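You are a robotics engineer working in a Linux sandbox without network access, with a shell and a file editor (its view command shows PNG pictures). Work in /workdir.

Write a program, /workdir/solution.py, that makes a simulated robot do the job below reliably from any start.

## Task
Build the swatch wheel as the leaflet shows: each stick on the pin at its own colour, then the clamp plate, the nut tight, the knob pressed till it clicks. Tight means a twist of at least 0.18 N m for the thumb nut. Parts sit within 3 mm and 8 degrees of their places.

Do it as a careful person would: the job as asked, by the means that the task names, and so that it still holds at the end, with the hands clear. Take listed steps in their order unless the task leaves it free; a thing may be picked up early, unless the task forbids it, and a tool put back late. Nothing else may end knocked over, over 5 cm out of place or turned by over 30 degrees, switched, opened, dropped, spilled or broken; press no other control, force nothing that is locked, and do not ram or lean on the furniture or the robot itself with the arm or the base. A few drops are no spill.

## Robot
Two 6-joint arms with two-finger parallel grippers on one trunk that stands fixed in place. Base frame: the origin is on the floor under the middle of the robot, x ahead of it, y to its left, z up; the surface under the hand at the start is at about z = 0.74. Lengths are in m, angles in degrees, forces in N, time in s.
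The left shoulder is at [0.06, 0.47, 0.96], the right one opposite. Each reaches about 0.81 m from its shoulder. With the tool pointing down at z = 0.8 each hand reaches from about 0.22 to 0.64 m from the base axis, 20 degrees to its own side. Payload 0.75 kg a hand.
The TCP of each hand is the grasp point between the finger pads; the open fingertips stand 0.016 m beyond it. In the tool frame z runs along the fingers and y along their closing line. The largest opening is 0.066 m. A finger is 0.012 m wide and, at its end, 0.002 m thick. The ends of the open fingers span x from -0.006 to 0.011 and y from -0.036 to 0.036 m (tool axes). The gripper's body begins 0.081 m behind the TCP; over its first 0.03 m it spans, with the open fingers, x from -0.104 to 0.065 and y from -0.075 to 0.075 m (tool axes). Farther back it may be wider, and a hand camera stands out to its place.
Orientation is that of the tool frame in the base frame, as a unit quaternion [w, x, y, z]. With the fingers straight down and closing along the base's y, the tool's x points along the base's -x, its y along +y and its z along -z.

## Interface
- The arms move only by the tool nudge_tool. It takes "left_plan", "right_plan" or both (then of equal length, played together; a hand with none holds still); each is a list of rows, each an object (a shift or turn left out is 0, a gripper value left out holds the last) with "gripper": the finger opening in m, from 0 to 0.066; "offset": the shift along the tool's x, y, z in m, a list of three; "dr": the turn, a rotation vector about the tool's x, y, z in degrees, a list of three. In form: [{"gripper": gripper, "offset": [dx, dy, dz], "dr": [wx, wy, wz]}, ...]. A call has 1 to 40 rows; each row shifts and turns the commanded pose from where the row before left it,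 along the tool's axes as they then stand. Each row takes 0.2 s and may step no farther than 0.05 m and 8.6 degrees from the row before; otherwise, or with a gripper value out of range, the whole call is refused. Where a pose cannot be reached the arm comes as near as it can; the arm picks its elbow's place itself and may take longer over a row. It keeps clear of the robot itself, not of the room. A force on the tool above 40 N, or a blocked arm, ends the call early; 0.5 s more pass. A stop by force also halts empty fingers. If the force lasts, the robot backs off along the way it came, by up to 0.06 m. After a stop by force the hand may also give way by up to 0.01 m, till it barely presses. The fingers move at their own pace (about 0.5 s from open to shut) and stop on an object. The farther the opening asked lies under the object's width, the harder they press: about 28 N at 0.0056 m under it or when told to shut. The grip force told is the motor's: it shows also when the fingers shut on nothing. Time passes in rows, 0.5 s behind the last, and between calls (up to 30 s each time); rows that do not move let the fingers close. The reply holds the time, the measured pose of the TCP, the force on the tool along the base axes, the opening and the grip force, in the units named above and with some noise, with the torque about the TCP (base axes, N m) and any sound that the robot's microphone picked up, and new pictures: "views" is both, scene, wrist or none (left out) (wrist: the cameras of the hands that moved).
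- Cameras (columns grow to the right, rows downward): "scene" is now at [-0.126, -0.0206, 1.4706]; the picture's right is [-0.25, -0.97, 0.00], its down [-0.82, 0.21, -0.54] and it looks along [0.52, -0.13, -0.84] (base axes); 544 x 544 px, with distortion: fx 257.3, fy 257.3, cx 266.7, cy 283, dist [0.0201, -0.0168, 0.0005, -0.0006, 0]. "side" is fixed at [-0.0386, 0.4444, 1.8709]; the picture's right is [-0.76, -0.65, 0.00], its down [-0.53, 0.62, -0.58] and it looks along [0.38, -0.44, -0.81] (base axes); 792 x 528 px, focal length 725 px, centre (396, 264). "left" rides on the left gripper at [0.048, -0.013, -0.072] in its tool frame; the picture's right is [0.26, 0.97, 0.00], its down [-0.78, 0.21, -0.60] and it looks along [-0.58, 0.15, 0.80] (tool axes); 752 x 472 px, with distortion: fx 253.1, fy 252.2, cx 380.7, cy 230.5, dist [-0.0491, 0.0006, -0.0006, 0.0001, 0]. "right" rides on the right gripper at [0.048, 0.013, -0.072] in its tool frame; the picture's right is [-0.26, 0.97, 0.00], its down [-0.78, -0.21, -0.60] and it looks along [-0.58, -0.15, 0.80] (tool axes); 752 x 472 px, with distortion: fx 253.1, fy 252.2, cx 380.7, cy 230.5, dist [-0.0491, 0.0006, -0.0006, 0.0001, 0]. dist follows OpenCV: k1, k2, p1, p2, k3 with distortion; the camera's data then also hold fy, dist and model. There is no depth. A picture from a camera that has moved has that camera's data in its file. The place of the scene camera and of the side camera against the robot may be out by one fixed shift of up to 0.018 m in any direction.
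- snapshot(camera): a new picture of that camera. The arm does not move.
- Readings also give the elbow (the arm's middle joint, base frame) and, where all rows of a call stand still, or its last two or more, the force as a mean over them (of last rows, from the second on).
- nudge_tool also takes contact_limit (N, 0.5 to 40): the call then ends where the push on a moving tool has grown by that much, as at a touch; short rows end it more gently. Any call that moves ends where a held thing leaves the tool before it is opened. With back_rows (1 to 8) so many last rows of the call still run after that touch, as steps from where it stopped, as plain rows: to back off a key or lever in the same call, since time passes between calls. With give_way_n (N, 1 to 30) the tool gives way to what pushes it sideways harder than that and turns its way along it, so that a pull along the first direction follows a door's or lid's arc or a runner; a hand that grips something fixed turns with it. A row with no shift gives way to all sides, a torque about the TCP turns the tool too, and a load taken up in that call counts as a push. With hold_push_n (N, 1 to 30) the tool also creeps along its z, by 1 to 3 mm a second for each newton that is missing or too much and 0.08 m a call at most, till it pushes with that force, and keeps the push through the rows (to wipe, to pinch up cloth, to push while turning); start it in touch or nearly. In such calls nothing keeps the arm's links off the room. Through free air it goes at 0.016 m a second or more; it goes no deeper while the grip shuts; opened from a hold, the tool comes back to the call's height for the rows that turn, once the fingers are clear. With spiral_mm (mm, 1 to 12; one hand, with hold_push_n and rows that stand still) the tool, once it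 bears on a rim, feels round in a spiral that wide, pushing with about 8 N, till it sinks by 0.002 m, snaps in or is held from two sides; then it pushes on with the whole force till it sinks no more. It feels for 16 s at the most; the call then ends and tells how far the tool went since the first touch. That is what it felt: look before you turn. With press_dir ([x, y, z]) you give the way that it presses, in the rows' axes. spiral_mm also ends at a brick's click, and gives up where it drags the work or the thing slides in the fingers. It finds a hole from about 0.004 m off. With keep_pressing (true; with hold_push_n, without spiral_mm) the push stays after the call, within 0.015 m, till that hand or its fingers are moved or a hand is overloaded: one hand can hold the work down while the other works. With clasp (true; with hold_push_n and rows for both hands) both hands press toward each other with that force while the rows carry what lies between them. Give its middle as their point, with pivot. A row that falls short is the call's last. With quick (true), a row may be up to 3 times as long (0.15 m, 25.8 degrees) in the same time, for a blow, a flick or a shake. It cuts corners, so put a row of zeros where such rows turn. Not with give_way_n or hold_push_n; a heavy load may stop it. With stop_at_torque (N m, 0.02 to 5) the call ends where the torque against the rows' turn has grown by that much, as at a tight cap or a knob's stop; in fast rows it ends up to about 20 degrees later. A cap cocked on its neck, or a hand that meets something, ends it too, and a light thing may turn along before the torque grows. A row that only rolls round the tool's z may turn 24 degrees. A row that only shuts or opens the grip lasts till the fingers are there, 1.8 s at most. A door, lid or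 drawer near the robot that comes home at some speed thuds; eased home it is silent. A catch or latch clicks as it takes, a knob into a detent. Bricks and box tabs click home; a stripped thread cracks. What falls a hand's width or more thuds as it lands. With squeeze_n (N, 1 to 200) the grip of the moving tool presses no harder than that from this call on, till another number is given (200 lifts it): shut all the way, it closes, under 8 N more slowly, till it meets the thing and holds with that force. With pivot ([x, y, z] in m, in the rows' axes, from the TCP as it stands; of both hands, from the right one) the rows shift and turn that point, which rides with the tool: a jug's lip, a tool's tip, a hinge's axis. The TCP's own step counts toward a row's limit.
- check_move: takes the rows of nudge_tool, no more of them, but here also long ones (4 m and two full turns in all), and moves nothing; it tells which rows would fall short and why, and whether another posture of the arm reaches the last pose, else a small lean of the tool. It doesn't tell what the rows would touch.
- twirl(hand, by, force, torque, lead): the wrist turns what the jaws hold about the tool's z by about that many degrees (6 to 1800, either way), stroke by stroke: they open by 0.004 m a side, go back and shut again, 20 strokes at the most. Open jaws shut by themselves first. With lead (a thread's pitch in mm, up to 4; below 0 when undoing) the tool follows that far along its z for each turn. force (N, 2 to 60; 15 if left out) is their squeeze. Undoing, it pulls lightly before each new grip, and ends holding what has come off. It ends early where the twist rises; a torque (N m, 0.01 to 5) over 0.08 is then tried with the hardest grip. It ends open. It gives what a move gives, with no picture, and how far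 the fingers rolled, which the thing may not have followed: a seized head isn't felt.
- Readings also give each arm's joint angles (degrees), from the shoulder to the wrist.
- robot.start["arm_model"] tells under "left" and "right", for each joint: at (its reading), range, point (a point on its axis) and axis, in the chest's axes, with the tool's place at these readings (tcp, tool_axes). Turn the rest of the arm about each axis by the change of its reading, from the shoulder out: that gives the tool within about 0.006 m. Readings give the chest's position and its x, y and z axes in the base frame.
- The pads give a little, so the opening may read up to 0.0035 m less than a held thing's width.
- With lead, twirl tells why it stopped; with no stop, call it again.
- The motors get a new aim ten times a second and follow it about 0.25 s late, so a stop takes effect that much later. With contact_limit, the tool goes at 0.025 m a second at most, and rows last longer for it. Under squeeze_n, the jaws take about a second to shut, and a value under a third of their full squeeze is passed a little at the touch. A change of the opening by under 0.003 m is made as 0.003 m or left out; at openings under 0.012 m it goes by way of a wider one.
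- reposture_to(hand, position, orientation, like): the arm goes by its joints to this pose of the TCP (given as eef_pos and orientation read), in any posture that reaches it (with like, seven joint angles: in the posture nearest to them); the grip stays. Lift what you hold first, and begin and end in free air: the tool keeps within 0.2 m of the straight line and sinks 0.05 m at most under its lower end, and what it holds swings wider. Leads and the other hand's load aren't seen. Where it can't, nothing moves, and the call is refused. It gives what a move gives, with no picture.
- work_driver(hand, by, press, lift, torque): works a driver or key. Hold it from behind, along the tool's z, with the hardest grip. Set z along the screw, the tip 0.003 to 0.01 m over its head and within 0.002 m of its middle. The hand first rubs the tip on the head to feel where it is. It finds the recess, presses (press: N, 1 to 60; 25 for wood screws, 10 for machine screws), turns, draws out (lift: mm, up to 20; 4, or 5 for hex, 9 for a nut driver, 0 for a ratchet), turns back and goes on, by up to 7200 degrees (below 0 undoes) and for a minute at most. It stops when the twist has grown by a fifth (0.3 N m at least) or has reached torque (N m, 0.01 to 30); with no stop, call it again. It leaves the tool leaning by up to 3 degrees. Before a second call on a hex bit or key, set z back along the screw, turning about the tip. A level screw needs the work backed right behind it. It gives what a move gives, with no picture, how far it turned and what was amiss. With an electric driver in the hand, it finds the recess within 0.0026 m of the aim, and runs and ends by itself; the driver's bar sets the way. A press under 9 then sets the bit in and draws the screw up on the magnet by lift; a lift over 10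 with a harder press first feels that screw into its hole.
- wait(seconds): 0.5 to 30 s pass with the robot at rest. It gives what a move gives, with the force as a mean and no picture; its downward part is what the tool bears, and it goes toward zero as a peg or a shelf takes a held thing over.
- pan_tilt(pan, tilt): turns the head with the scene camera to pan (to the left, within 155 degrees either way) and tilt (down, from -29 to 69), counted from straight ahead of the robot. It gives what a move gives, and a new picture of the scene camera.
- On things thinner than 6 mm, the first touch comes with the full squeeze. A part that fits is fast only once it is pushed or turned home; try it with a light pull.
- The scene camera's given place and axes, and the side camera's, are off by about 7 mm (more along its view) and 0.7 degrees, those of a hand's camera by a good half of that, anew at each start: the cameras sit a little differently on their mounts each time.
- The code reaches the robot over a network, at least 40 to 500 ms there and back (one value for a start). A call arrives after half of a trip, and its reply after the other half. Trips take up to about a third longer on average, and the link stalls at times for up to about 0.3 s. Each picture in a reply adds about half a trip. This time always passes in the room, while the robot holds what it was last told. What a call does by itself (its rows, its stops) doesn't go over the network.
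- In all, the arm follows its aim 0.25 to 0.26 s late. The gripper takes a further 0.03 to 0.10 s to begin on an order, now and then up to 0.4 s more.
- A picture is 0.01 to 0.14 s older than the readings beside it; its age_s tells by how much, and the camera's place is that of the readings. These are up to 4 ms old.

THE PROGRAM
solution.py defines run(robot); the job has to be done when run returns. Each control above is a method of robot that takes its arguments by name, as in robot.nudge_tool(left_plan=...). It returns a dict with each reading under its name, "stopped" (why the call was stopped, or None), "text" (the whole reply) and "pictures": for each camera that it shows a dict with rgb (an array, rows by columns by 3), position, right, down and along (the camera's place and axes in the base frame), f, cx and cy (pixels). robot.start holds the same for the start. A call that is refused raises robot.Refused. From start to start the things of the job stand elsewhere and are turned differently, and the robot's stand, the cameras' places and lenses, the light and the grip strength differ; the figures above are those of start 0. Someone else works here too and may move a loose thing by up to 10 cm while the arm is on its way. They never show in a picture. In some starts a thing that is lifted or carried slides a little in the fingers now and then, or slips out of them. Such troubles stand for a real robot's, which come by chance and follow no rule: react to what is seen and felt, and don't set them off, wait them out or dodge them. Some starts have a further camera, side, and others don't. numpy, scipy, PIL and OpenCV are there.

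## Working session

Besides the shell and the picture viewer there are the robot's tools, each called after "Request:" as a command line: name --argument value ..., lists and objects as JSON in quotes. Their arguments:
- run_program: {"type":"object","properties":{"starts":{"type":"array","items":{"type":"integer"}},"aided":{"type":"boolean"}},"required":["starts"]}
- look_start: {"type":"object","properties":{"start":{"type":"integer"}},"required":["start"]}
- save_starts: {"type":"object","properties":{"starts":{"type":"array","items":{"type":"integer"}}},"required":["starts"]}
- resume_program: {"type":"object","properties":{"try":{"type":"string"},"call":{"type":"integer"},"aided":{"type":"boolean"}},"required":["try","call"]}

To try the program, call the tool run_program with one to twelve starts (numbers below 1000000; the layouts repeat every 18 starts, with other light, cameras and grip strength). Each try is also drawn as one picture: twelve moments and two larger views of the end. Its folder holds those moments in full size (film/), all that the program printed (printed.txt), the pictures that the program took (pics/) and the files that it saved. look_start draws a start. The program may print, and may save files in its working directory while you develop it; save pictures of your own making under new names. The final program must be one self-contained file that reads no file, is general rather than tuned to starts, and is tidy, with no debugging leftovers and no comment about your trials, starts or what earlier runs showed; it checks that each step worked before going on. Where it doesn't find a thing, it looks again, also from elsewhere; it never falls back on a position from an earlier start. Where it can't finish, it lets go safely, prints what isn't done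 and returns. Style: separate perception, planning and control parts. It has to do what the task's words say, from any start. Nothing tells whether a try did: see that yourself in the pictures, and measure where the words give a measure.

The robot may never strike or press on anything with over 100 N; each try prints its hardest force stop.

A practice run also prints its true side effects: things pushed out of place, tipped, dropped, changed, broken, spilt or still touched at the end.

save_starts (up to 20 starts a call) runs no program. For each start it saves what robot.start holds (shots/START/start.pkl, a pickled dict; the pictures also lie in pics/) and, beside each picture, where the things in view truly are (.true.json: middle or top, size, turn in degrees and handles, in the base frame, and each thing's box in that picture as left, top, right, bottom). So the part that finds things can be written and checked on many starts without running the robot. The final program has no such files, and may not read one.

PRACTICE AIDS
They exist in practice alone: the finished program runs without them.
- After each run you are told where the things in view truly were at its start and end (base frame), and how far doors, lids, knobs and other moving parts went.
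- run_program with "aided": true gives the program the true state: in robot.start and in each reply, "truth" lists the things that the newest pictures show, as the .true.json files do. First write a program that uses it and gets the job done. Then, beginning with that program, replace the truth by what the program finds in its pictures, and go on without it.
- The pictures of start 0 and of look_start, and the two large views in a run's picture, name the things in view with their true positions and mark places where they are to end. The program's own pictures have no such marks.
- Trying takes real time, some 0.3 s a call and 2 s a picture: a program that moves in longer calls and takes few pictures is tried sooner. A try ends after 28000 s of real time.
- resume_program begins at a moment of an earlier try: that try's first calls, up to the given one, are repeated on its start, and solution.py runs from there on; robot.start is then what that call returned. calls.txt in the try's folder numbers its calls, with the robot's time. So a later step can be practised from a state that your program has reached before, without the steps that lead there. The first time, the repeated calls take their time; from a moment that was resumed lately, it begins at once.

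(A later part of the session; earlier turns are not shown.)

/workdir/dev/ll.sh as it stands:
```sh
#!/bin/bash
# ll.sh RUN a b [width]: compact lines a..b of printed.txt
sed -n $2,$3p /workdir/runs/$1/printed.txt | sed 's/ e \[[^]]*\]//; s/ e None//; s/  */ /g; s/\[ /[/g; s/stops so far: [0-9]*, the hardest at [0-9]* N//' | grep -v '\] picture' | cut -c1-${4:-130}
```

```bash
cd /workdir && cat src/c3_stick.py && sed -n 1,215p src/c4_round.py
```

```text
# ---- The sticks ----------------------------------------------------------------------

def shaft_outline(eye, count=24):
    """The white shaft's sides and end, the nail's root, and the hole's rim where its wall does not show."""
    top, half, across = STICK_THICKNESS, STICK_WIDTH / 2, np.linspace(-4, 4, 8)
    end = top / 2 if eye[0] < STICK_END else top
    root = np.stack(np.broadcast_arrays(NAIL_START + 0.05 * across ** 2 * MM, across * MM, top), 1)
    edges = [straight_edge((STICK_END, -4 * MM, end), (STICK_END, 4 * MM, end), (1, 0, 0), 8),
             level_edges(root, polar(-1, -6 * across)),
             round_edge(STICK_HOLE, top, 1, heading(eye) + np.linspace(-95, 95, 12))]
    for side in (-1, 1):
        z = top / 2 if side * eye[1] > half else top
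        edges.append(straight_edge((STICK_END + MM, side * half, z), (NAIL_START - 2 * MM, side * half, z),
                                   (0, -side, 0), count))
    return joined(edges)


def stick_outline(eye):
    """The shaft and the almond of the nail."""
    x, y = np.array([(58, 66, 72, 75, 77.5, 79.2, 80.4, 81.3), (8.7, 8.3, 6.8, 5.5, 4.1, 3.0, 1.8, 0.6)]) * MM
    almond = np.stack(np.broadcast_arrays(np.r_[x, x[::-1]], np.r_[y, -y[::-1]], STICK_THICKNESS), 1)
    return joined([shaft_outline(eye, 10), level_edges(almond, unit(np.cross(np.gradient(almond, axis=0), UP)))])


def nail_colour(view, t):
    """The name of the nail's colour, judged against the white of the shaft; None if it is hidden."""
    def median(x0, x1):
        points = apply(t, [(x, y, 4 * MM) for x in np.linspace(x0, x1, 8) for y in (-2.5 * MM, 0, 2.5 * MM)])
        seen = view.sees(points)
        return np.median(view.colours(points)[seen], 0) if seen.sum() >= 6 else None

    nail, shaft = median(NAIL_START + 5 * MM, NAIL_TIP - 9 * MM), median(20 * MM, NAIL_START - 4 * MM)
    if nail is None or shaft is None:
        return None
    misses = norm(hue_and_light(np.array(list(COLOURS.values()))) - hue_and_light(nail / shaft * 215))
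    return list(COLOURS)[misses.argmin()] if misses.min() < 0.3 else None


def stick_guesses(view, colour, near, span, count=6):
    """The likeliest poses about a place: a patch of the colour with a white strip leading away from it."""
    points, colours, seen = view.plan(near + UP * STICK_THICKNESS, span + 0.07, 1.5 * MM)
    likeness = np.exp(-(norm(hue_and_light(colours) - hue_and_light(np.array(COLOURS[colour]))) / 0.3) ** 2) * seen
    nail_middle, yaws, guesses = 65 * MM, np.arange(0, 360, 3), []
    strip = polar(np.linspace(20, 66, 12) * MM, yaws[:, None] + 180)
    for row, column in peaks_of(cv2.GaussianBlur(likeness, (0, 0), 3.0), 30, 4):
        for slide in polar(np.array([0, 3, 3, 3, 3]) * MM, np.array([0, 0, 90, 180, 270])):
            middle = points[row, column] + slide
            lines = [middle + strip + polar(aside * MM, yaws[:, None] + 90) for aside in (-9, -3, 3, 9)]
            left, left_in, right_in, right = (view.sample(view.white, view.project(line)) for line in lines)
            ridge = np.minimum(left_in, right_in) / (np.maximum(left, right) + 20)
            score = (np.clip(ridge - 0.9, 0, 0.4) * view.sees(lines[1])).mean(1)
            yaw = yaws[score.argmax()]
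            place = middle - polar(nail_middle, yaw) - UP * STICK_THICKNESS
            if norm(place - near) < span + 0.01:
                guesses.append((score.max() * likeness[row, column] ** 0.3, flat(place, yaw)))
    return [guess for score, guess in sorted(guesses, key=lambda pair: -pair[0])[:count] if score > 0.03]


class Stick:
    width, opening, contrast = STICK_WIDTH, 0.026, 0.02
    solids, outline = staticmethod(stick_solid), staticmethod(stick_outline)

    def __init__(self, colour):
        self.name = colour

    def __str__(self):
        return f"{self.name} stick"

    def find(self, view, near, span):
        """The stick with its hole within span of a place, or None."""
        best = None
        for guess in stick_guesses(view, self.name, near, span):
            fit = fit_outline(view, view.white, 12, shaft_outline, guess, [0.008, 0.005, 0.008, 1.5, 1.5, 6],
                              (8, 6, 4, 3, 2))
            whole = view.sees(apply(fit.pose, [(0, 0, 0), (NAIL_START + 0.01, 0, 0)])).all()
            good = whole and fit.count >= 25 and fit.support > (best.support if best else 0.6)
            if good and nail_colour(view, fit.pose) == self.name:
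                best = fit
                if best.support > 0.85:
                    break
        return best

    @staticmethod
    def channel(view):
        return view.hues * np.float32([1, 1, 1, 3])

    def refit(self, view, guess, doubt=(0.004, 0.001, 0.0012, 1, 1.5, 1.5)):
        """The stick near a pose that is fairly well known, against whatever background."""
        return fit_outline(view, self.channel(view), self.contrast, self.outline, guess, doubt, (6, 4, 3, 2, 2))


SURE = 5.0      # a lead in merit that settles which of two poses is the true one


def stick_at_seat(view, wheel, stick):
    """A stick's pose if it perches on its pin's tip, and the lead that lying down on the pin has; or None."""
    def best_fit(t, play):
        doubt = (play, play, MM / 2, 1, 0.5, 3)
        return max((stick.refit(view, t @ turn(z=yaw), doubt) for yaw in (0, -3.5, 3.5)), key=lambda fit: fit.merit)

    place, rim = wheel @ seat(stick.name), shift(RIM_OUTER - PIN_CIRCLE)
    perch = place @ rim @ turn(y=np.degrees(np.arcsin(PIN_HEIGHT / rim[0, 3]))) @ inverse(rim)
    level, perched = best_fit(place, MM), best_fit(perch, 2 * MM)
    lead, fit = level.merit - perched.merit, max(level, perched, key=lambda fit: fit.merit)
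    if fit.count < 28 or fit.merit < 12 or nail_colour(view, fit.pose) != stick.name:
        return None
    move, rotation = difference(level.pose, place)
    return perched.pose, lead if norm(move[:2]) < 3 * MM and norm(rotation) < 6.5 else min(lead, 0.0)


# ---- The plate, the nut and the knob -------------------------------------------------

def ring_mean(image, inner, outer):
    """The mean over a ring about each cell; the radii are counted in cells."""
    radius = np.hypot(*np.mgrid[-int(outer):int(outer) + 1, -int(outer):int(outer) + 1])
    kernel = ((radius >= inner) & (radius <= outer)).astype(np.float32)
    return cv2.filter2D(image, -1, kernel / kernel.sum(), borderType=cv2.BORDER_REPLICATE)


def bore_score(colours, radius):
    """How much each cell of a millimetre plan looks like a dark hole in an even disc, and that disc's colour."""
    light = np.log(colours.max(2) + 10)
    face = ring_mean(light, 5.5, radius - 2)
    spread = np.sqrt(np.maximum(ring_mean(light ** 2, 5.5, radius - 2) - face ** 2, 0))
    return np.minimum(face - ring_mean(light, 0, 2), 1.0) - 3 * spread, ring_mean(colours, 5.5, radius - 2)


def warmth(colours):
    return (colours[..., 0] - colours[..., 2]) / (colours[..., 0] + colours[..., 2] + 20)


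def is_magenta(colours):
    red, green, blue = np.moveaxis(colours, -1, 0)
    return (red > 1.9 * green + 10) & (blue > 1.25 * green) & (red > 1.25 * blue)


class RoundPart:
    """What the three have in common. Each is sought in the level plane at its height sighted, and
    tried at each of its yaws. Of its outline the share likeness has to show where it lies loose, and
    the share support on the post; there it may lean by about play. The fingertips may go down to its
    height grip_floor."""

    opening, likeness, play = 0.05, 0.6, 1

    def __str__(self):
        return self.name

    @staticmethod
    def channel(view):
        return view.hues

    def find(self, view, near, span):
        """The part, standing upright within span of a place, or None."""
        points, colours, seen = view.plan(near + UP * self.sighted, span + 0.025, MM)
        score = self.score(colours) * seen * (norm((points - near)[..., :2]) < span)
        best = None
        for row, column in peaks_of((score * (score > 0.15)).astype(np.float32), 4, 8):
            ray = points[row, column] - view.eye
            for lift in (0, -5 * MM, 5 * MM, -10 * MM):
                guess = flat(points[row, column] + ray * lift / ray[2] - UP * self.sighted)
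                fit = self.refit(view, guess, (0.005, 0.005, 0.005, 1.5, 1.5, 10))
                level = abs(fit.pose[2, 3] - near[2]) < 0.02
                if level and fit.count >= 20 and fit.support > (best.support if best else self.likeness):
                    best = fit
                if best and best.support > 0.85:
                    return best
        return best

    def refit(self, view, guess, doubt=(0.002, 0.002, 0.002, 2, 2, 10)):
        channel = self.channel(view)
        fits = [fit_outline(view, channel, self.contrast, self.outline, guess @ turn(z=yaw), doubt, (6, 4, 3, 2, 2))
                for yaw in self.yaws]
        return max(fits, key=lambda fit: fit.merit)


class Plate(RoundPart):
    name, height, sighted, yaws = "clamp plate", PLATE_HEIGHT, PLATE_HEIGHT, (0,)
    contrast, support, width, grip_floor = 0.025, 0.45, 2 * BOSS_RADIUS, PLATE_THICKNESS

    @staticmethod
    def solids(t):
        return [drum_solid(t, PLATE_RADIUS, PLATE_THICKNESS / 2, PLATE_THICKNESS),
                drum_solid(t, BOSS_RADIUS, 0, PLATE_HEIGHT)]

    @staticmethod
    def channel(view):
        yellowness = np.log((view.rgb[..., 1] + 15) / (view.rgb[..., 2] + 15))
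        return np.dstack([view.hues, 0.2 * yellowness])

    @staticmethod
    def score(colours):
        score, face = bore_score(colours, BOSS_RADIUS / MM)
        return score * np.clip(warmth(face) / 0.25, 0, 1)

    @staticmethod
    def outline(eye):
        return joined([round_edge(PLATE_RADIUS, PLATE_THICKNESS, 1, np.arange(0, 360, 6)),
                       round_edge(BOSS_RADIUS, PLATE_HEIGHT, 1, np.arange(0, 360, 15)),
                       round_edge(BORE, PLATE_HEIGHT, 1, np.arange(0, 360, 15))])


class Nut(RoundPart):
    name, height, sighted, yaws = "thumb nut", NUT_HEIGHT, NUT_HEIGHT, (0, 10, 20)
    contrast, support, width, grip_floor = 0.015, 0.62, 2 * NUT_RADIUS, 0.0

    @staticmethod
    def solids(t):
        return [drum_solid(t, NUT_RADIUS + MM, 0, NUT_HEIGHT)]

    @staticmethod
    def score(colours):
        score, face = bore_score(colours, NUT_RADIUS / MM)
        return score * np.clip((0.35 - warmth(face)) / 0.1, 0, 1)

    @staticmethod
    def outline(eye):
        flats = [level_edges(polar(NUT_RADIUS, angle) + polar(np.array([-2.2, 0, 2.2]) * MM, angle + 90, NUT_HEIGHT),
                             polar(1, angle)) for angle in range(0, 360, 30)]
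        return joined(flats + [round_edge(BORE, NUT_HEIGHT, 1, np.arange(0, 360, 20))])


class Knob(RoundPart):
    name, height, sighted, yaws = "gem knob", KNOB_HEIGHT, KNOB_GIRDLE, (0, 15, 30)
    contrast, support, width, grip_floor = 0.02, 0.55, 2 * KNOB_RADIUS, 6 * MM
    likeness, play = 0.72, 7

    @staticmethod
    def solids(t):
        return [drum_solid(t, KNOB_RADIUS + MM, 0, KNOB_HEIGHT)]

    @staticmethod
    def channel(view):
        return view.hues * np.float32([1, 1, 1, 4])

    @staticmethod
    def score(colours):
        magenta = is_magenta(colours).astype(np.float32)
        return ring_mean(magenta, 0, 10) - 2 * ring_mean(magenta, 16, 20)

    @staticmethod
    def outline(eye):
        """The silhouette of the eight-sided stem and gem, and the edges between the facets of its crown."""
        rings = polar(KNOB_RINGS[:, :1], np.arange(0, 360, 45), KNOB_RINGS[:, 1:])
        edges = [silhouette([np.vstack(rings[:2]), np.vstack(rings[1:])], eye, 1.5 * MM)]
        girdle, top = rings[-2:]
        normals = unit(np.cross(np.roll(girdle, -1, 0) - girdle, top - girdle))
        shown = (normals * unit(eye - girdle)).sum(1) > 0.25
        for k in np.nonzero(shown)[0]:
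            edges.append(straight_edge(top[k], top[(k + 1) % 8], normals[k] * [1, 1, 0], 4)[:, 1:-1])
            if shown[k - 1]:
                edges.append(straight_edge(top[k], girdle[k], normals[k] - normals[k - 1], 6)[:, 1:-1])
        return joined(edges)

    def refit(self, view, guess, *doubt):
        """Edges alone are also found on the nut and the wheel, so the colour has to be right."""
        fit = super().refit(view, guess, *doubt)
        face = apply(fit.pose, polar(np.array([[3], [6], [9]]) * MM, np.arange(0, 360, 30), KNOB_GIRDLE))
        return fit if is_magenta(view.colours(face)).mean() > 0.4 else Fit(fit.pose, 0.0, 0, -np.inf)


def height_on_post(view, wheel, part, heights):
    """How far over the hub a round part is seen to sit on the post, about one of some heights; or None."""
    doubt = (MM / 2, MM / 2, 0.004, part.play, part.play, 10)
    fit = max((part.refit(view, wheel @ shift(z=height), doubt) for height in heights), key=lambda fit: fit.merit)
    place = inverse(wheel) @ fit.pose
    on_post = norm(place[:2, 3]) < 2 * MM and tilt_of(place) < 4 + 2 * part.play
    return place[2, 3] if on_post and fit.count >= 20 and fit.support > part.support else None


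# ---- A part in the hand ---------------------------------------------------------------

def slip_cost(slide, sink, pitch):
    """The merit that it takes to believe in a slip."""
    return 1.5 * np.sqrt((slide / (3 * MM)) ** 2 + (sink / (2 * MM)) ** 2 + (pitch / 6) ** 2)


def slip_guesses(view, part, tool, hold):
    """Of all ways to slide and tip between the pads, those that lay a part's outline on the strongest edges."""
    edges = part.outline(apply(inverse(tool @ hold), view.eye))
    across = view.lay_out(tool @ hold, edges)[2]
    channel = cv2.GaussianBlur(part.channel(view), (0, 0), 0.7)
    moves = np.array([(slide, 0, sink) for slide in np.arange(-7, 7.1, 0.5) for sink in range(-4, 8)]) * MM
    guesses = []
    for pitch in np.arange(-24, 24.1, 1.5):
        tipped = GRIP @ turn(y=pitch) @ inverse(GRIP) @ hold
        points = apply(tool, apply(tipped, edges[0]) + moves[:, None])
        pixels = view.project(points)
        strength = norm(view.sample(channel, pixels + across) - view.sample(channel, pixels - across))
        merits = (merit_of(strength, part.contrast) * view.sees(points)).sum(1)
        merits -= slip_cost(moves[:, 0], moves[:, 2], pitch)
        guesses.append((merits.max(), tool @ shift(*moves[merits.argmax()]) @ tipped))
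    return [guess for _, guess in sorted(guesses, key=lambda pair: -pair[0])[:3]]


def tipped_fit(view, stick, tool, hold):
    """A held stick after a touch, which tips it about the pads but hardly shifts it."""
    pivot = np.array([(inverse(hold) @ GRIP)[0, 3], 0, STICK_THICKNESS / 2])

    def outline(eye):
        return stick.outline(eye + pivot) - [[pivot], [0 * pivot], [0 * pivot]]

    doubt, channel = (0.7 * MM, 0.5 * MM, 0.25 * MM, 1, 3, 1), stick.channel(view)
    fits = {pitch: fit_outline(view, channel, stick.contrast, outline, tool @ hold @ shift(*pivot) @ turn(y=pitch),
                               doubt, (6, 4, 3, 2, 2)) for pitch in (0, 4, 8, 12, -4)}
    best = fits[max(fits, key=lambda pitch: fits[pitch].merit - abs(pitch) / 4)]
    return best._replace(pose=best.pose @ shift(*-pivot))


def held_pose(view, part, tool, hold, touched=False):
    """A part's pose in the tool frame, sought about its last one; or None. A round part keeps its yaw."""
    def unturned(t):
        return t if isinstance(part, Stick) else t @ turn(z=-heading((inverse(tool @ hold) @ t)[:3, 0]))

    def worth(fit):
        slip = inverse(tool @ GRIP) @ unturned(fit.pose) @ inverse(hold) @ GRIP
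        return fit.merit - slip_cost(slip[0, 3], slip[2, 3], rotvec(slip)[1])

    first = part.refit(view, tool @ hold)
    others = [part.refit(view, guess) for guess in slip_guesses(view, part, tool, inverse(tool) @ first.pose)]
    best = max([first] + others, key=worth)
    if touched and (tipped := tipped_fit(view, part, tool, hold)).merit > best.merit - 2 * SURE:
        best = tipped
    return inverse(tool) @ unturned(best.pose) if best.count >= 14 and best.support > 0.55 else None
```

```bash
cd /workdir && dev/ll.sh 028_start77 558 860 150 | grep -v '^ \[[0-9]* [0-9]*\] [lr] \(repost\|[0-9]\)' | head -150
```

```text
# inspect_sticks
 find_wheel True -> [309.3 1.2 785.7] tilt(0.2 -0.2) yaw -106.1 s0.97 n124
 stick_at_seat brown -> [337.1 -17. 792.8] tilt(7.3 -5.0) yaw -35.4 24.339129799234414
# fit_stick black
# take right black
Trying again: the black stick is not where it was
# recover
# fit_stick black
 find black [610. -100. 746.] -> [697.9 -25.5 744.6] tilt(0.2 0.8) yaw -87.3 s0.66 n50
 find black [260. 100. 746.] -> [390.3 42.9 748.2] tilt(-0.4 0.1) yaw 144.1 s0.62 n47
# take left black
Trying again: the black stick is not where it was
# recover
# fit_stick black
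# inspect_sticks
 find_wheel True -> [313.7 2.4 784.4] tilt(0.3 0.2) yaw -107.9 s0.90 n146
 stick_at_seat black -> None
 find_wheel True -> [311.3 3.8 783. ] tilt(0.1 -0.2) yaw -107.4 s0.95 n233
 stick_at_seat black -> None
 find_wheel True -> [311.8 3.5 782.8] tilt(0.0 0.1) yaw -107.5 s0.93 n229
 stick_at_seat black -> None
 find_wheel True -> [312.1 3.8 783.2] tilt(-0.1 -0.0) yaw -107.2 s0.93 n225
 stick_at_seat black -> None
 find black [380. 100. 746.] -> [353.2 60.4 747.4] tilt(-0.4 0.1) yaw -36.8 s0.63 n48
# take left black
Trying again: the black stick is not where it was
# recover
# fit_stick black
# inspect_sticks
 find_wheel True -> [313. 2.6 783.1] tilt(0.0 0.1) yaw -107.8 s0.98 n119
 stick_at_seat black -> None
 find_wheel True -> [311.6 4.2 783.1] tilt(0.0 -0.1) yaw -107.2 s0.95 n234
 stick_at_seat black -> None
 find_wheel True -> [311.6 3.1 782.8] tilt(0.0 0.1) yaw -107.4 s0.93 n227
 stick_at_seat black -> None
 find_wheel True -> [312. 4. 783.2] tilt(-0.1 -0.1) yaw -107.3 s0.92 n222
 stick_at_seat black -> None
 find black [610. -100. 746.] -> [700.7 -56.9 743.5] tilt(0.4 -0.8) yaw 95.3 s0.67 n51
 find black [500. 300. 746.] -> [542.4 266.1 755.5] tilt(-0.4 -0.3) yaw -175.0 s0.95 n72
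 find clamp plate [500. 300. 746.] -> [606. 273.1 749. ] tilt(-1.5 -0.1) yaw 5.4 s0.76 n82
# take left black
 find black [542.4 266.1 755.5] -> [542.2 263.4 755.3] tilt(1.2 0.0) yaw -175.2 s0.96 n73
 held_pose black False -> [27.4 0.2 10.3] tilt(0.7 0.0) yaw -179.8
 held_pose black False -> [27.2 -0.1 11.1] tilt(1.0 -0.0) yaw -179.9
 find_wheel True -> [309.1 3.7 783.2] tilt(0.0 -0.1) yaw -107.0 s0.95 n140
# thread_pin left
 held_pose black False -> [27.2 0.2 11.5] tilt(1.2 0.1) yaw -179.6
 find_wheel True -> [308. 2.8 783.6] tilt(-0.0 -0.0) yaw -107.2 s0.95 n99
 offset left -> [0. 1. 0.5]
 held_pose black True -> [27.2 0.3 11.4] tilt(1.0 0.1) yaw -179.6
 find_wheel True -> [307.9 2.9 783.9] tilt(-0.1 -0.0) yaw -107.2 s0.89 n90
 offset left -> [-0.4 -0.1 -6.1]
# inspect_sticks
 find_wheel True -> [308.3 3.3 783.6] tilt(-0.0 -0.0) yaw -107.0 s0.92 n121
 stick_at_seat black -> [317.1 -27.2 791.1] tilt(2.8 -8.3) yaw -69.4 24.14369795838243
# inspect_sticks
 find_wheel True -> [308.3 3.3 783.6] tilt(-0.0 -0.0) yaw -107.0 s0.92 n121
 stick_at_seat red -> None
 stick_at_seat orange -> [282.8 -16.3 791.7] tilt(-6.2 -4.9) yaw -142.6 1.9226967644333541
 stick_at_seat yellow -> None
 stick_at_seat green -> None
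 stick_at_seat teal -> None
 stick_at_seat blue -> None
 stick_at_seat purple -> [335.3 22.3 790.9] tilt(6.8 5.2) yaw 37.4 23.374375645653366
 stick_at_seat pink -> [341.8 2.6 790.8] tilt(8.8 0.2) yaw 2.1 23.00115772239118
 stick_at_seat brown -> None
 stick_at_seat black -> [317.3 -27.2 791.2] tilt(2.7 -8.1) yaw -69.8 23.956156146167398
 find_wheel True -> [310.7 4.1 789. ] tilt(-0.0 0.2) yaw -107.3 s0.86 n206
 stick_at_seat red -> None
 stick_at_seat orange -> [284.4 -12.8 796.5] tilt(-7.2 -5.2) yaw -140.6 7.483480786643348
 stick_at_seat yellow -> [279.9 4.9 796.6] tilt(-9.0 -0.1) yaw -178.3 -6.2087119487934554
 stick_at_seat green -> None
 stick_at_seat teal -> None
 stick_at_seat blue -> [318.8 34.1 796.6] tilt(2.6 8.4) yaw 72.5 7.098160175946607
 stick_at_seat brown -> [337.3 -14.6 796.6] tilt(6.7 -4.8) yaw -36.1 14.631726040420876
 find_wheel True -> [311.5 3.5 782.8] tilt(0.0 0.1) yaw -107.3 s0.94 n226
 stick_at_seat red -> None
 stick_at_seat green -> [285. 21.5 790.3] tilt(-7.1 5.0) yaw 144.2 7.896485989126234
 stick_at_seat teal -> [300.1 33.2 790.4] tilt(-2.8 8.2) yaw 106.3 18.188696824691814
 find_wheel True -> [311.8 3.8 783.3] tilt(-0.0 -0.0) yaw -107.3 s0.92 n221
 stick_at_seat red -> [301.8 -28.4 790.7] tilt(-2.6 -8.1) yaw -108.6 21.743385616799927
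# fit_stick yellow
# take left yellow
 find_wheel True -> [309.1 1.6 784.5] tilt(0.1 0.8) yaw -108.3 s0.87 n154
 stick_at_seat yellow -> [277.5 2.6 792.3] tilt(-8.4 0.1) yaw 178.9 7.314298833825351
 held_pose yellow False -> [27.7 -0.2 17.7] tilt(4.3 -0.1) yaw 179.4
 held_pose yellow False -> [27.7 -0. 18.2] tilt(4.7 -0.1) yaw 179.6
 find_wheel True -> [309.7 3.1 783.8] tilt(0.0 -0.0) yaw -107.7 s0.90 n109
# thread_pin left
 held_pose yellow False -> [28. 0.4 18.1] tilt(5.0 -0.2) yaw -179.8
 find_wheel True -> [308.6 1.7 784.3] tilt(0.1 -0.0) yaw -107.9 s0.90 n104
 offset left -> [1.7 -0.6 4.1]
 held_pose yellow True -> [28. 0.3 18.1] tilt(4.8 -0.1) yaw -179.8
 find_wheel True -> [308.3 1.3 784.4] tilt(0.0 0.1) yaw -108.0 s0.88 n99
 offset left -> [-0.2 0.3 -5.2]
# inspect_sticks
 find_wheel True -> [309.3 2.5 784.4] tilt(0.0 0.0) yaw -107.9 s0.89 n119
 stick_at_seat yellow -> [276.7 3.9 792.1] tilt(-8.4 0.0) yaw -178.4 12.404604752049057
# inspect_sticks
 find_wheel True -> [309.4 2.5 784.4] tilt(0.0 0.0) yaw -107.9 s0.89 n118
 stick_at_seat red -> [297.6 -29.6 791.6] tilt(-2.8 -8.2) yaw -105.6 24.538927958017325
 stick_at_seat orange -> None
 stick_at_seat yellow -> [276.7 3.9 792.1] tilt(-8.4 0.0) yaw -178.4 13.176612403556417
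 stick_at_seat green -> None
 stick_at_seat teal -> [299. 32.6 792. ] tilt(-2.7 8.2) yaw 108.6 19.69200977080687
 stick_at_seat blue -> None
 stick_at_seat purple -> None
 stick_at_seat pink -> None
 stick_at_seat brown -> None
 stick_at_seat black -> [318.6 -29.7 791.8] tilt(2.6 -8.2) yaw -71.3 21.571580020630925
 find_wheel True -> [311.1 5.5 783.5] tilt(0.1 -0.7) yaw -106.9 s0.96 n234
 stick_at_seat orange -> [283.8 -13.6 791.1] tilt(-6.5 -4.9) yaw -139.6 5.405301011521665
 stick_at_seat green -> None
 stick_at_seat blue -> [319.8 36.4 790.7] tilt(2.6 8.4) yaw 71.6 13.453177942851639
 stick_at_seat purple -> [337. 25.5 790.7] tilt(6.9 5.3) yaw 35.2 20.13394065271857
 stick_at_seat pink -> None
 stick_at_seat brown -> [338.7 -14.9 790.9] tilt(6.9 -4.8) yaw -35.8 22.089495661567394
 find_wheel True -> [311.7 3.7 782.9] tilt(0.0 -0.0) yaw -107.0 s0.94 n223
 stick_at_seat green -> [284.7 20.4 790.4] tilt(-7.2 5.0) yaw 143.7 9.789016264219352
```

```bash
cd /workdir && dev/ll.sh 028_start77 9 83 150 | grep -v '^ \[[0-9]* [0-9]*\] [lr] \(repost\|[0-9]\)' | head -50; grep -h "find [a-z]* \[" runs/02[678]_*/printed.txt | grep -v "clamp\|thumb\|gem" | sed 's/.*find \([a-z]*\) .* s\([0-9.]*\) n\([0-9]*\).*/\2 \3 \1/' | sort -n | awk '{ if ($1<0.8) print }' | head -80 | column -c 160; grep -h "find [a-z]* \[" runs/02[678]_*/printed.txt | grep -v "clamp\|thumb\|gem" | wc -l
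```

```text
# locate_wheel
 find_wheel False -> [579.9 16.6 789.8] tilt(-3.5 0.4) yaw -143.6 s0.99 n315
 find red [485. -240. 750.] -> [539. -268.9 757.3] tilt(-0.4 -0.1) yaw -174.3 s0.89 n68
 find yellow [485. -240. 750.] -> [532.4 -199.3 750.9] tilt(-0.6 0.3) yaw -174.1 s0.88 n67
 find teal [485. -240. 750.] -> [546.1 -338.6 762.9] tilt(-0.5 0.0) yaw -174.6 s0.97 n74
 find purple [485. -240. 750.] -> [535.3 -234.3 755.1] tilt(-0.2 0.0) yaw -174.3 s0.92 n70
 find brown [485. -240. 750.] -> [542.6 -303.9 759.7] tilt(-0.6 -0.1) yaw -174.5 s0.91 n69
 find thumb nut [485. -240. 750.] -> [599.9 -223.6 747.2] tilt(0.1 0.9) yaw 20.1 s0.91 n49
 find black [485. -400. 750.] -> [535.4 -299.1 739.6] tilt(0.3 0.2) yaw -174.2 s0.67 n36
 find gem knob [485. -400. 750.] -> [553.3 -412.1 737.1] tilt(0.4 1.3) yaw -17.8 s0.81 n64
 find orange [485. 180. 750.] -> [538.7 291.8 755.1] tilt(-1.0 0.6) yaw -176.5 s0.88 n67
 find green [485. 180. 750.] -> [542.1 220.5 756.1] tilt(-0.7 -0.1) yaw -176.7 s0.89 n68
 find blue [485. 180. 750.] -> [537. 327.7 754.5] tilt(-1.8 2.3) yaw -177.9 s0.89 n68
 find pink [485. 180. 750.] -> [544. 185.3 756.1] tilt(-0.4 -0.0) yaw -176.8 s0.88 n67
# move_wheel
 find_wheel True -> [571.1 22. 780.6] tilt(0.7 -1.6) yaw -141.8 s0.93 n155
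 find_wheel False -> [377. 15.1 781. ] tilt(-0.1 -0.9) yaw -134.5 s0.93 n156
# move_wheel
 find_wheel True -> [380.3 2.9 783.9] tilt(-0.7 2.6) yaw -135.2 s0.99 n281
 find_wheel False -> [316.2 3.8 783.8] tilt(0.0 0.0) yaw -122.8 s0.98 n307
# align_arms
# locate_wheel left
 find_wheel True -> [316.6 4.5 783.2] tilt(0.1 0.0) yaw -122.4 s0.99 n317
# locate_wheel right
 find_wheel True -> [332.3 9.4 777.3] tilt(-3.5 3.7) yaw -117.7 s0.98 n324
# locate_wheel left
 find_wheel True -> [317.1 4.8 783.5] tilt(0.0 0.0) yaw -122.5 s0.99 n313
 aligned right [-3.6 -6.9 5.6] [4.9 -1.5 -2.4]
 aligned left [2.7 7.3 -0.5] [-2.4 3. 2.4]
# fit_stick red
769bash: column: command not found
```

```bash
cd /workdir && grep "find [a-z]* \[" runs/02[3-8]_*/printed.txt | grep -v "clamp\|thumb\|gem" | sed 's/runs\/\([^/]*\)\/.*find \([a-z]*\) .*-> \(\[[^]]*\]\).* s\([0-9.]*\) n\([0-9]*\).*/\4 \5 \2 \1 \3/' | sort -n | awk '{ if ($1<0.8) print }' | head -100; sed -n 1,238p src/c1_view.py
```

```text
0.61 46 black 026_start42 [ 534.3 -262.4  747.9]
0.61 46 pink 027_start67 [ 503.5 -380.5  755.4]
0.62 42 brown 026_start45 [ 529.3 -395.2  757.6]
0.62 47 black 028_start77 [390.3  42.9 748.2]
0.62 47 teal 028_start72 [ 531.2 -397.8  778.5]
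0.63 48 black 027_start47 [ 480.9 -327.3  765.4]
0.63 48 black 028_start77 [353.2  60.4 747.4]
0.63 48 pink 026_start49 [ 480.9 -371.1  774.7]
0.63 48 teal 023_start36 [ 531.6 -400.8  775. ]
0.64 49 black 023_start20 [329.4   9.6 791.1]
0.64 49 black 026_start42 [701.6   2.8 744.7]
0.64 49 black 026_start47 [ 482.2 -294.3  760.2]
0.64 49 blue 023_start26 [528.2 320.3 776.6]
0.64 49 blue 026_start23 [536.9 327.6 754.5]
0.64 49 brown 027_start47 [ 529.3 -385.7  782.8]
0.66 50 black 028_start77 [697.9 -25.5 744.6]
0.66 50 blue 027_start66 [532.2 333.3 750.5]
0.66 50 brown 026_start47 [ 528.7 -385.4  782.6]
0.66 50 teal 027_start60 [ 529.3 -384.8  746.4]
0.67 36 black 028_start77 [ 535.4 -299.1  739.6]
0.67 51 black 023_start20 [332.8  14.7 790.7]
0.67 51 black 028_start77 [700.7 -56.9 743.5]
0.67 51 blue 023_start19 [525.8 320.6 774.1]
0.67 51 blue 026_start58 [531.2 329.1 753.6]
0.67 51 brown 027_start63 [ 527.3 -382.3  775.5]
0.67 51 brown 027_start65 [ 528.7 -386.2  782. ]
0.68 45 black 023_start23 [ 536.2 -296.6  733.8]
0.68 52 blue 028_start73 [525.3 320.5 774.8]
0.74 46 yellow 028_start74 [ 561.1 -137.9  745.1]
0.74 56 purple 023_start33 [284.   -3.4 785.1]
0.75 56 pink 023_start26 [304.   33.7 769.7]
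0.75 57 brown 023_start39 [ 533.7 -293.9  749.4]
0.75 57 orange 026_start39 [533.2 301.7 758. ]
0.75 57 pink 023_start26 [301.5  26.8 783.6]
0.76 58 brown 023_start36 [ 537.1 -385.7  750.8]
0.76 58 teal 028_start72 [ 539.3 -425.3  758.6]
0.77 44 pink 023_start36 [550.2  93.5 747.3]
0.79 60 orange 023_start34 [530.9 304.9 753.4]


# ======================================================================================
# Perception: pictures, and the fitting of known outlines to them
# ======================================================================================

def camera_pose(picture):
    axes = np.array([picture["right"], picture["down"], picture["along"]]).T
    return pose(Rotation.from_matrix(axes).as_matrix(), picture["position"])


def hue_and_light(rgb):
    """A colour space in which shade counts for little."""
    root = np.sqrt(np.maximum(rgb, 0) / 255 + 0.02, dtype=np.float32)
    light = root.mean(-1, keepdims=True)
    return np.concatenate([2 * (root - light), 0.5 * light], -1)


class View:
    """A picture, the place it was taken from, and the outlines of what is known to block the sight."""

    def __init__(self, picture, place, gain=1.0):
        self.rgb = (picture["rgb"] * gain).astype(np.float32)
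        self.white, self.hues = self.rgb.min(2), hue_and_light(self.rgb)
        self.place, self.eye = place, place[:3, 3]
        self.focal = np.array([picture["f"], picture.get("fy", picture["f"])])
        self.centre = np.array([picture["cx"], picture["cy"]])
        self.distortion = picture.get("dist", (0, 0, 0, 0, 0))
        self.screens = []

    def _slopes(self, points):
        local = (points - self.eye) @ self.place[:3, :3]
        return np.clip(local[..., :2] / np.maximum(local[..., 2:], 1e-3), -30, 30)

    def _pixels(self, slopes):
        x, y = slopes[..., 0], slopes[..., 1]
        k1, k2, p1, p2, k3 = self.distortion
        r = np.minimum(x * x + y * y, 6.0)
        scale = 1 + r * (k1 + r * (k2 + r * k3))
        bent = [x * scale + 2 * p1 * x * y + p2 * (r + 2 * x * x), y * scale + 2 * p2 * x * y + p1 * (r + 2 * y * y)]
        return np.stack(bent, -1) * self.focal + self.centre

    def project(self, points):
        return self._pixels(self._slopes(points))

    def placed(self, place):
        view = copy.copy(self)
        view.place, view.eye = place, place[:3, 3]
        return view

    def behind(self, *solids):
        """The same view, less what these convex solids (sets of points) hide."""
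        view = copy.copy(self)
        view.screens = list(self.screens)
        for solid in solids:
            corners = cv2.convexHull(self._slopes(solid).astype(np.float32))[:, 0].astype(float)
            normals = unit(np.roll(corners, -1, 0) - corners) @ [[0, -1], [1, 0]]
            view.screens.append((normals, (normals * corners).sum(1)))
        return view

    def sees(self, points, margin=2.0):
        slopes = self._slopes(points)
        pixels = self._pixels(slopes)
        seen = ((pixels > margin) & (pixels < np.array(self.white.shape[::-1]) - 1 - margin)).all(-1)
        for normals, offsets in self.screens:
            seen &= (slopes @ normals.T - offsets).max(-1) > margin / self.focal[0]
        return seen

    @staticmethod
    def sample(image, pixels):
        grid = pixels.reshape(-1, pixels.shape[-2], 2).astype(np.float32)
        values = cv2.remap(image, grid[..., 0], grid[..., 1], cv2.INTER_LINEAR, borderMode=cv2.BORDER_REPLICATE)
        return values.reshape(pixels.shape[:-1] + image.shape[2:])

    def colours(self, points):
        return self.sample(self.rgb, self.project(points))

    def plan(self, centre, span, step):
        """The level plane through a point as seen from above: its points, their colours, and which are seen."""
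        offsets = np.arange(-span, span + step / 2, step)
        points = centre + np.stack(np.broadcast_arrays(offsets[:, None], offsets, 0.0), -1)
        return points, self.colours(points), self.sees(points)

    def lay_out(self, t, edges):
        """The pixels of the edges of a thing at a pose, and the directions along and across them."""
        points, tangents, rises = edges
        pixels = self.project(apply(t, points))
        along, rise = (self.project(apply(t, points + 1e-4 * way)) - pixels for way in (tangents, rises))
        across = unit(along) @ [[0, 1], [-1, 0]]
        return pixels, unit(along), across * np.where((across * rise).sum(1) < 0, -1, 1)[:, None]

    def find_edges(self, channel, t, edges, reach):
        """Looks across each edge for the channel's steepest rise, or steepest change if it has several layers."""
        pixels, along, across = self.lay_out(t, edges)
        steps = np.arange(-reach - 1, reach + 1.01, 0.25)
        lines = pixels[:, None] + steps[:, None] * across[:, None]
        profiles = np.mean([self.sample(channel, lines + k * along[:, None]) for k in (-1, 0, 1)], 0)
        slopes, steps = profiles[:, 8:] - profiles[:, :-8], steps[4:-4]
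        slopes = cv2.blur(norm(slopes) if slopes.ndim == 3 else slopes, (3, 1))
        peaks = (slopes[:, 1:-1] >= slopes[:, :-2]) & (slopes[:, 1:-1] > slopes[:, 2:])
        best = 1 + (slopes[:, 1:-1] * peaks * np.exp(-0.5 * (steps[1:-1] / reach) ** 2)).argmax(1)
        rows = np.arange(len(pixels))
        before, top, after = (slopes[rows, best + k] for k in (-1, 0, 1))
        offsets = steps[best] + 0.25 * np.clip(0.5 * (before - after) / (before - 2 * top + after - 1e-9), -1, 1)
        return pixels + offsets[:, None] * across, across, peaks[rows, best - 1] * top


def level_edges(points, rises):
    """Edges that run level: their points, their directions, and the directions in which the channel rises."""
    rises = np.broadcast_to(rises, points.shape)
    return np.stack([points, np.cross(rises, UP), rises])


def straight_edge(start, end, rise, count):
    points = np.linspace(start, end, count)
    return np.stack(np.broadcast_arrays(points, unit(points[-1] - points[0]), np.array(rise, float)))


def round_edge(radius, z, outward, angles=np.arange(0, 360, 10)):
    return level_edges(polar(radius, angles, z), polar(outward, angles))


def joined(edges):
    return np.concatenate(edges, axis=1)


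def silhouette(solids, eye, spacing):
    """The outer edges of convex solids that overlap, seen from a point; the channel rises inward."""
    frame, cones, edges = righting(eye), [], []
    for solid in solids:
        local = (solid - eye) @ frame.T
        corners = solid[cv2.convexHull((local[:, :2] / -local[:, 2:]).astype(np.float32), returnPoints=False)[:, 0]]
        following = np.roll(corners, -1, 0)
        inward = np.cross(following - eye, corners - eye)
        counts = (norm(inward) / norm(eye) / spacing).astype(int)
        cones.append(unit(inward))
        edges += [straight_edge(a, b, rise, count + 2)[:, 1:-1]
                  for a, b, rise, count in zip(corners, following, cones[-1], counts)]
    edges = joined(edges)
    covers = sum(((edges[0] - eye) @ cone.T).min(1) > -0.4 * MM for cone in cones)
    return edges[:, covers == 1]


class Fit(NamedTuple):
    pose: np.ndarray
    support: float          # the share of the visible outline that was found
    count: int              # how many points of it were found
    merit: float            # strong edges on the outline count for it, and their lack against it


def merit_of(strength, contrast):
    return np.minimum(strength / (8 * contrast), 1) - 0.4


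def fit_outline(view, channel, contrast, outline, guess, doubt, reaches=(8, 5, 3, 2, 2), prior=None):
    """Moves a thing till its outline lies on the picture's edges.

    outline gives the edges seen from a point in the thing's frame; doubt is how far the
    thing may be from the prior pose, as shifts and turns about its own axes.
    """
    prior, t = guess if prior is None else prior, guess
    nudges = [pose(rot(np.degrees(d[3:])), d[:3]) for d in 1e-5 * np.eye(6)]
    scale = np.r_[doubt[:3], np.radians(doubt[3:])]
    for reach in reaches:
        edges = outline(apply(inverse(t), view.eye))
        edges = edges[:, view.sees(apply(t, edges[0]), reach + 1)]
        if edges.shape[1] < 6:
            return Fit(t, 0.0, 0, 0.0)
        pixels, across, strength = view.find_edges(channel, t, edges, reach)
        trust = (strength > contrast) * np.minimum(strength / (4 * contrast), 1)

        def misses(at):
            return ((view.project(apply(at, edges[0])) - pixels) * across).sum(1)

        for _ in range(4):
            miss = misses(t)
            jacobian = np.stack([(misses(t @ nudge) - miss) / 1e-5 for nudge in nudges], 1) * scale
            weights = trust / (1 + (4 * miss / reach) ** 2) ** 1.5 / (0.35 * reach) ** 2
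            away = inverse(prior) @ t
            away = np.r_[away[:3, 3], np.radians(rotvec(away))] / scale
            normal = jacobian.T @ (jacobian * weights[:, None]) + np.eye(6)
            step = -np.linalg.solve(normal, jacobian.T @ (weights * miss) + away) * scale
            t = t @ pose(rot(np.degrees(step[3:])), step[:3])
    close = (trust > 0) & (np.abs(misses(t)) < 0.9)
    merit = merit_of(strength, contrast / np.exp(-misses(t) ** 2 / 2).clip(1e-6)).sum()
    return Fit(t, float(close.mean()), int(close.sum()), float(merit))


def peaks_of(score, count, radius):
    """Row and column of the highest separate peaks."""
    size = 2 * radius + 1
    rows, columns = np.nonzero((score == cv2.dilate(score, np.ones((size, size)))) & (score > 0))
    order = np.argsort(-score[rows, columns])[:count]
    return list(zip(rows[order], columns[order]))


# ---- The hand's own fingers ----------------------------------------------------------

def finger_solids(gap):
    """The fingers and their bulky roots as convex solids in the tool frame."""
    near = TIP_NEAR + TIP_THICKNESS
    blade = np.array([TIP_NEAR, near, TIP_FAR, near + 2 * EDGE_NEAR, TIP_FAR + 2.4 * EDGE_FAR,
                      TIP_NEAR + 2.1 * EDGE_NEAR * [1, 0.23, 1]])
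    root = np.array([(x, y, z) for x in (-60, 19) for y in (16, 70) for z in (-30, -58)]) * MM
    return [(solid + [0, gap / 2, 0]) * [1, side, 1] for side in (-1, 1) for solid in (blade, root)]


def finger_outline(gap):
    near, edges = TIP_NEAR + TIP_THICKNESS, []
    for start, end, outward, count in ((TIP_NEAR, TIP_FAR, (0, -0.3, 1), 6),
                                       (TIP_FAR, TIP_FAR + EDGE_FAR, (-1, -0.3, 0.5), 12),
                                       (near, near + EDGE_NEAR, (1, 0.3, 0.5), 12)):
        edge = straight_edge(start + 0.1 * (end - start), start + 0.85 * (end - start), outward, count)
        edge[0, :, 1] += gap / 2
        edges += [edge, edge * [1, -1, 1]]
    return joined(edges)


def true_mount(picture, mount, gap):
    """Where the camera really sits in the tool frame, from the look of the fingers; None if they are unclear."""
    view = View(picture, mount)
    light, edges = view.rgb.max(2), finger_outline(gap)
    grid = np.arange(-12, 12.1, 1.5) * MM
    shifts = np.stack(np.meshgrid(grid, grid, grid), -1).reshape(-1, 1, 3)
    inside, outside = (view.sample(np.log(light + 30), view.project(edges[0] + side * MM * edges[2] + shifts))
                       for side in (-1, 1))
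    guess = shift(*shifts[np.minimum(outside - inside, 0.6).mean(1).argmax(), 0])
    fit = fit_outline(view, light, 12, lambda eye: edges, guess, [0.01] * 3 + [0.7] * 3, (5, 4, 3, 2, 2))
    return inverse(fit.pose) @ mount if fit.support > 0.75 else None


def white_balance(picture, place):
    """Gains that make the bare table a standard grey."""
    view = View(picture, place)
    _, colours, seen = view.plan(np.array([0.36, place[1, 3] / 2, TABLE]), 0.12, 0.004)
    colours = colours[seen]
    light = colours.mean(1)
    return np.array([128, 132, 134]) / np.median(colours[light > 0.6 * np.percentile(light, 80)], 0)
```

```bash
cd /workdir && grep "find \(clamp\|thumb\|gem\)" runs/02[678]_*/printed.txt | sed 's/runs\/\([^/]*\)\/.*find \([a-z]*\) .*-> \(\[[^]]*\]\).* s\([0-9.]*\) n\([0-9]*\).*/\4 \5 \2 \1 \3/' | sort -n | awk '{ if ($1<0.76) print }' | head -60; grep -n "^# put_on_post\|^# tighten\|^# thread_post" runs/028_start76/printed.txt; grep -n SEEKING -A3 src/d_kinematics.py | head -20
```

```text
0.66 71 clamp 028_start72 [624.9 132.2 742.5]
0.67 72 clamp 026_start47 [610.  155.1 749.9]
0.67 72 clamp 027_start47 [610.3 154.8 749.4]
0.67 72 clamp 028_start72 [625.5 132.  743.2]
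0.69 74 clamp 027_start63 [628.  145.7 743.7]
0.70 76 clamp 027_start65 [609.7 155.4 749.6]
0.72 29 gem 027_start61 [ 582.5 -480.4  740.7]
0.72 78 clamp 028_start73 [625.5 240.1 744.2]
0.73 79 clamp 026_start49 [613.5 166.  749.1]
0.73 79 clamp 027_start47 [603.4 152.8 746.6]
0.74 58 clamp 027_start61 [609.7 209.6 748.2]
0.74 64 gem 026_start57 [ 523.  -424.6  737.1]
0.74 65 clamp 028_start68 [620.2 396.5 755.4]
0.74 75 clamp 027_start47 [601.6 123.2 747.2]
0.74 80 clamp 028_start75 [624.8 207.5 743.6]
0.75 81 clamp 028_start28 [618.1 316.4 744.1]
590:# put_on_post clamp plate
617:# thread_post left
649:# put_on_post thumb nut
669:# thread_post right
797:# tighten_nut
873:# thread_post right
95:SEEKING = polar(np.array([0, 0, 0, 0.9, 0.9, 0.9, 0.9, 0.9, 0.9, 1.7, 1.7, 1.7, 1.7]) * MM, 137.5 * np.arange(13))
96-PAD = shift(-4 * MM, 0, -16 * MM)       # from the middle of the fingertips' ends to the TCP
97-NUT_HOLD = shift(z=0.016) @ turn(x=180)     # the nut in the tool frame, while it is turned
98-
```

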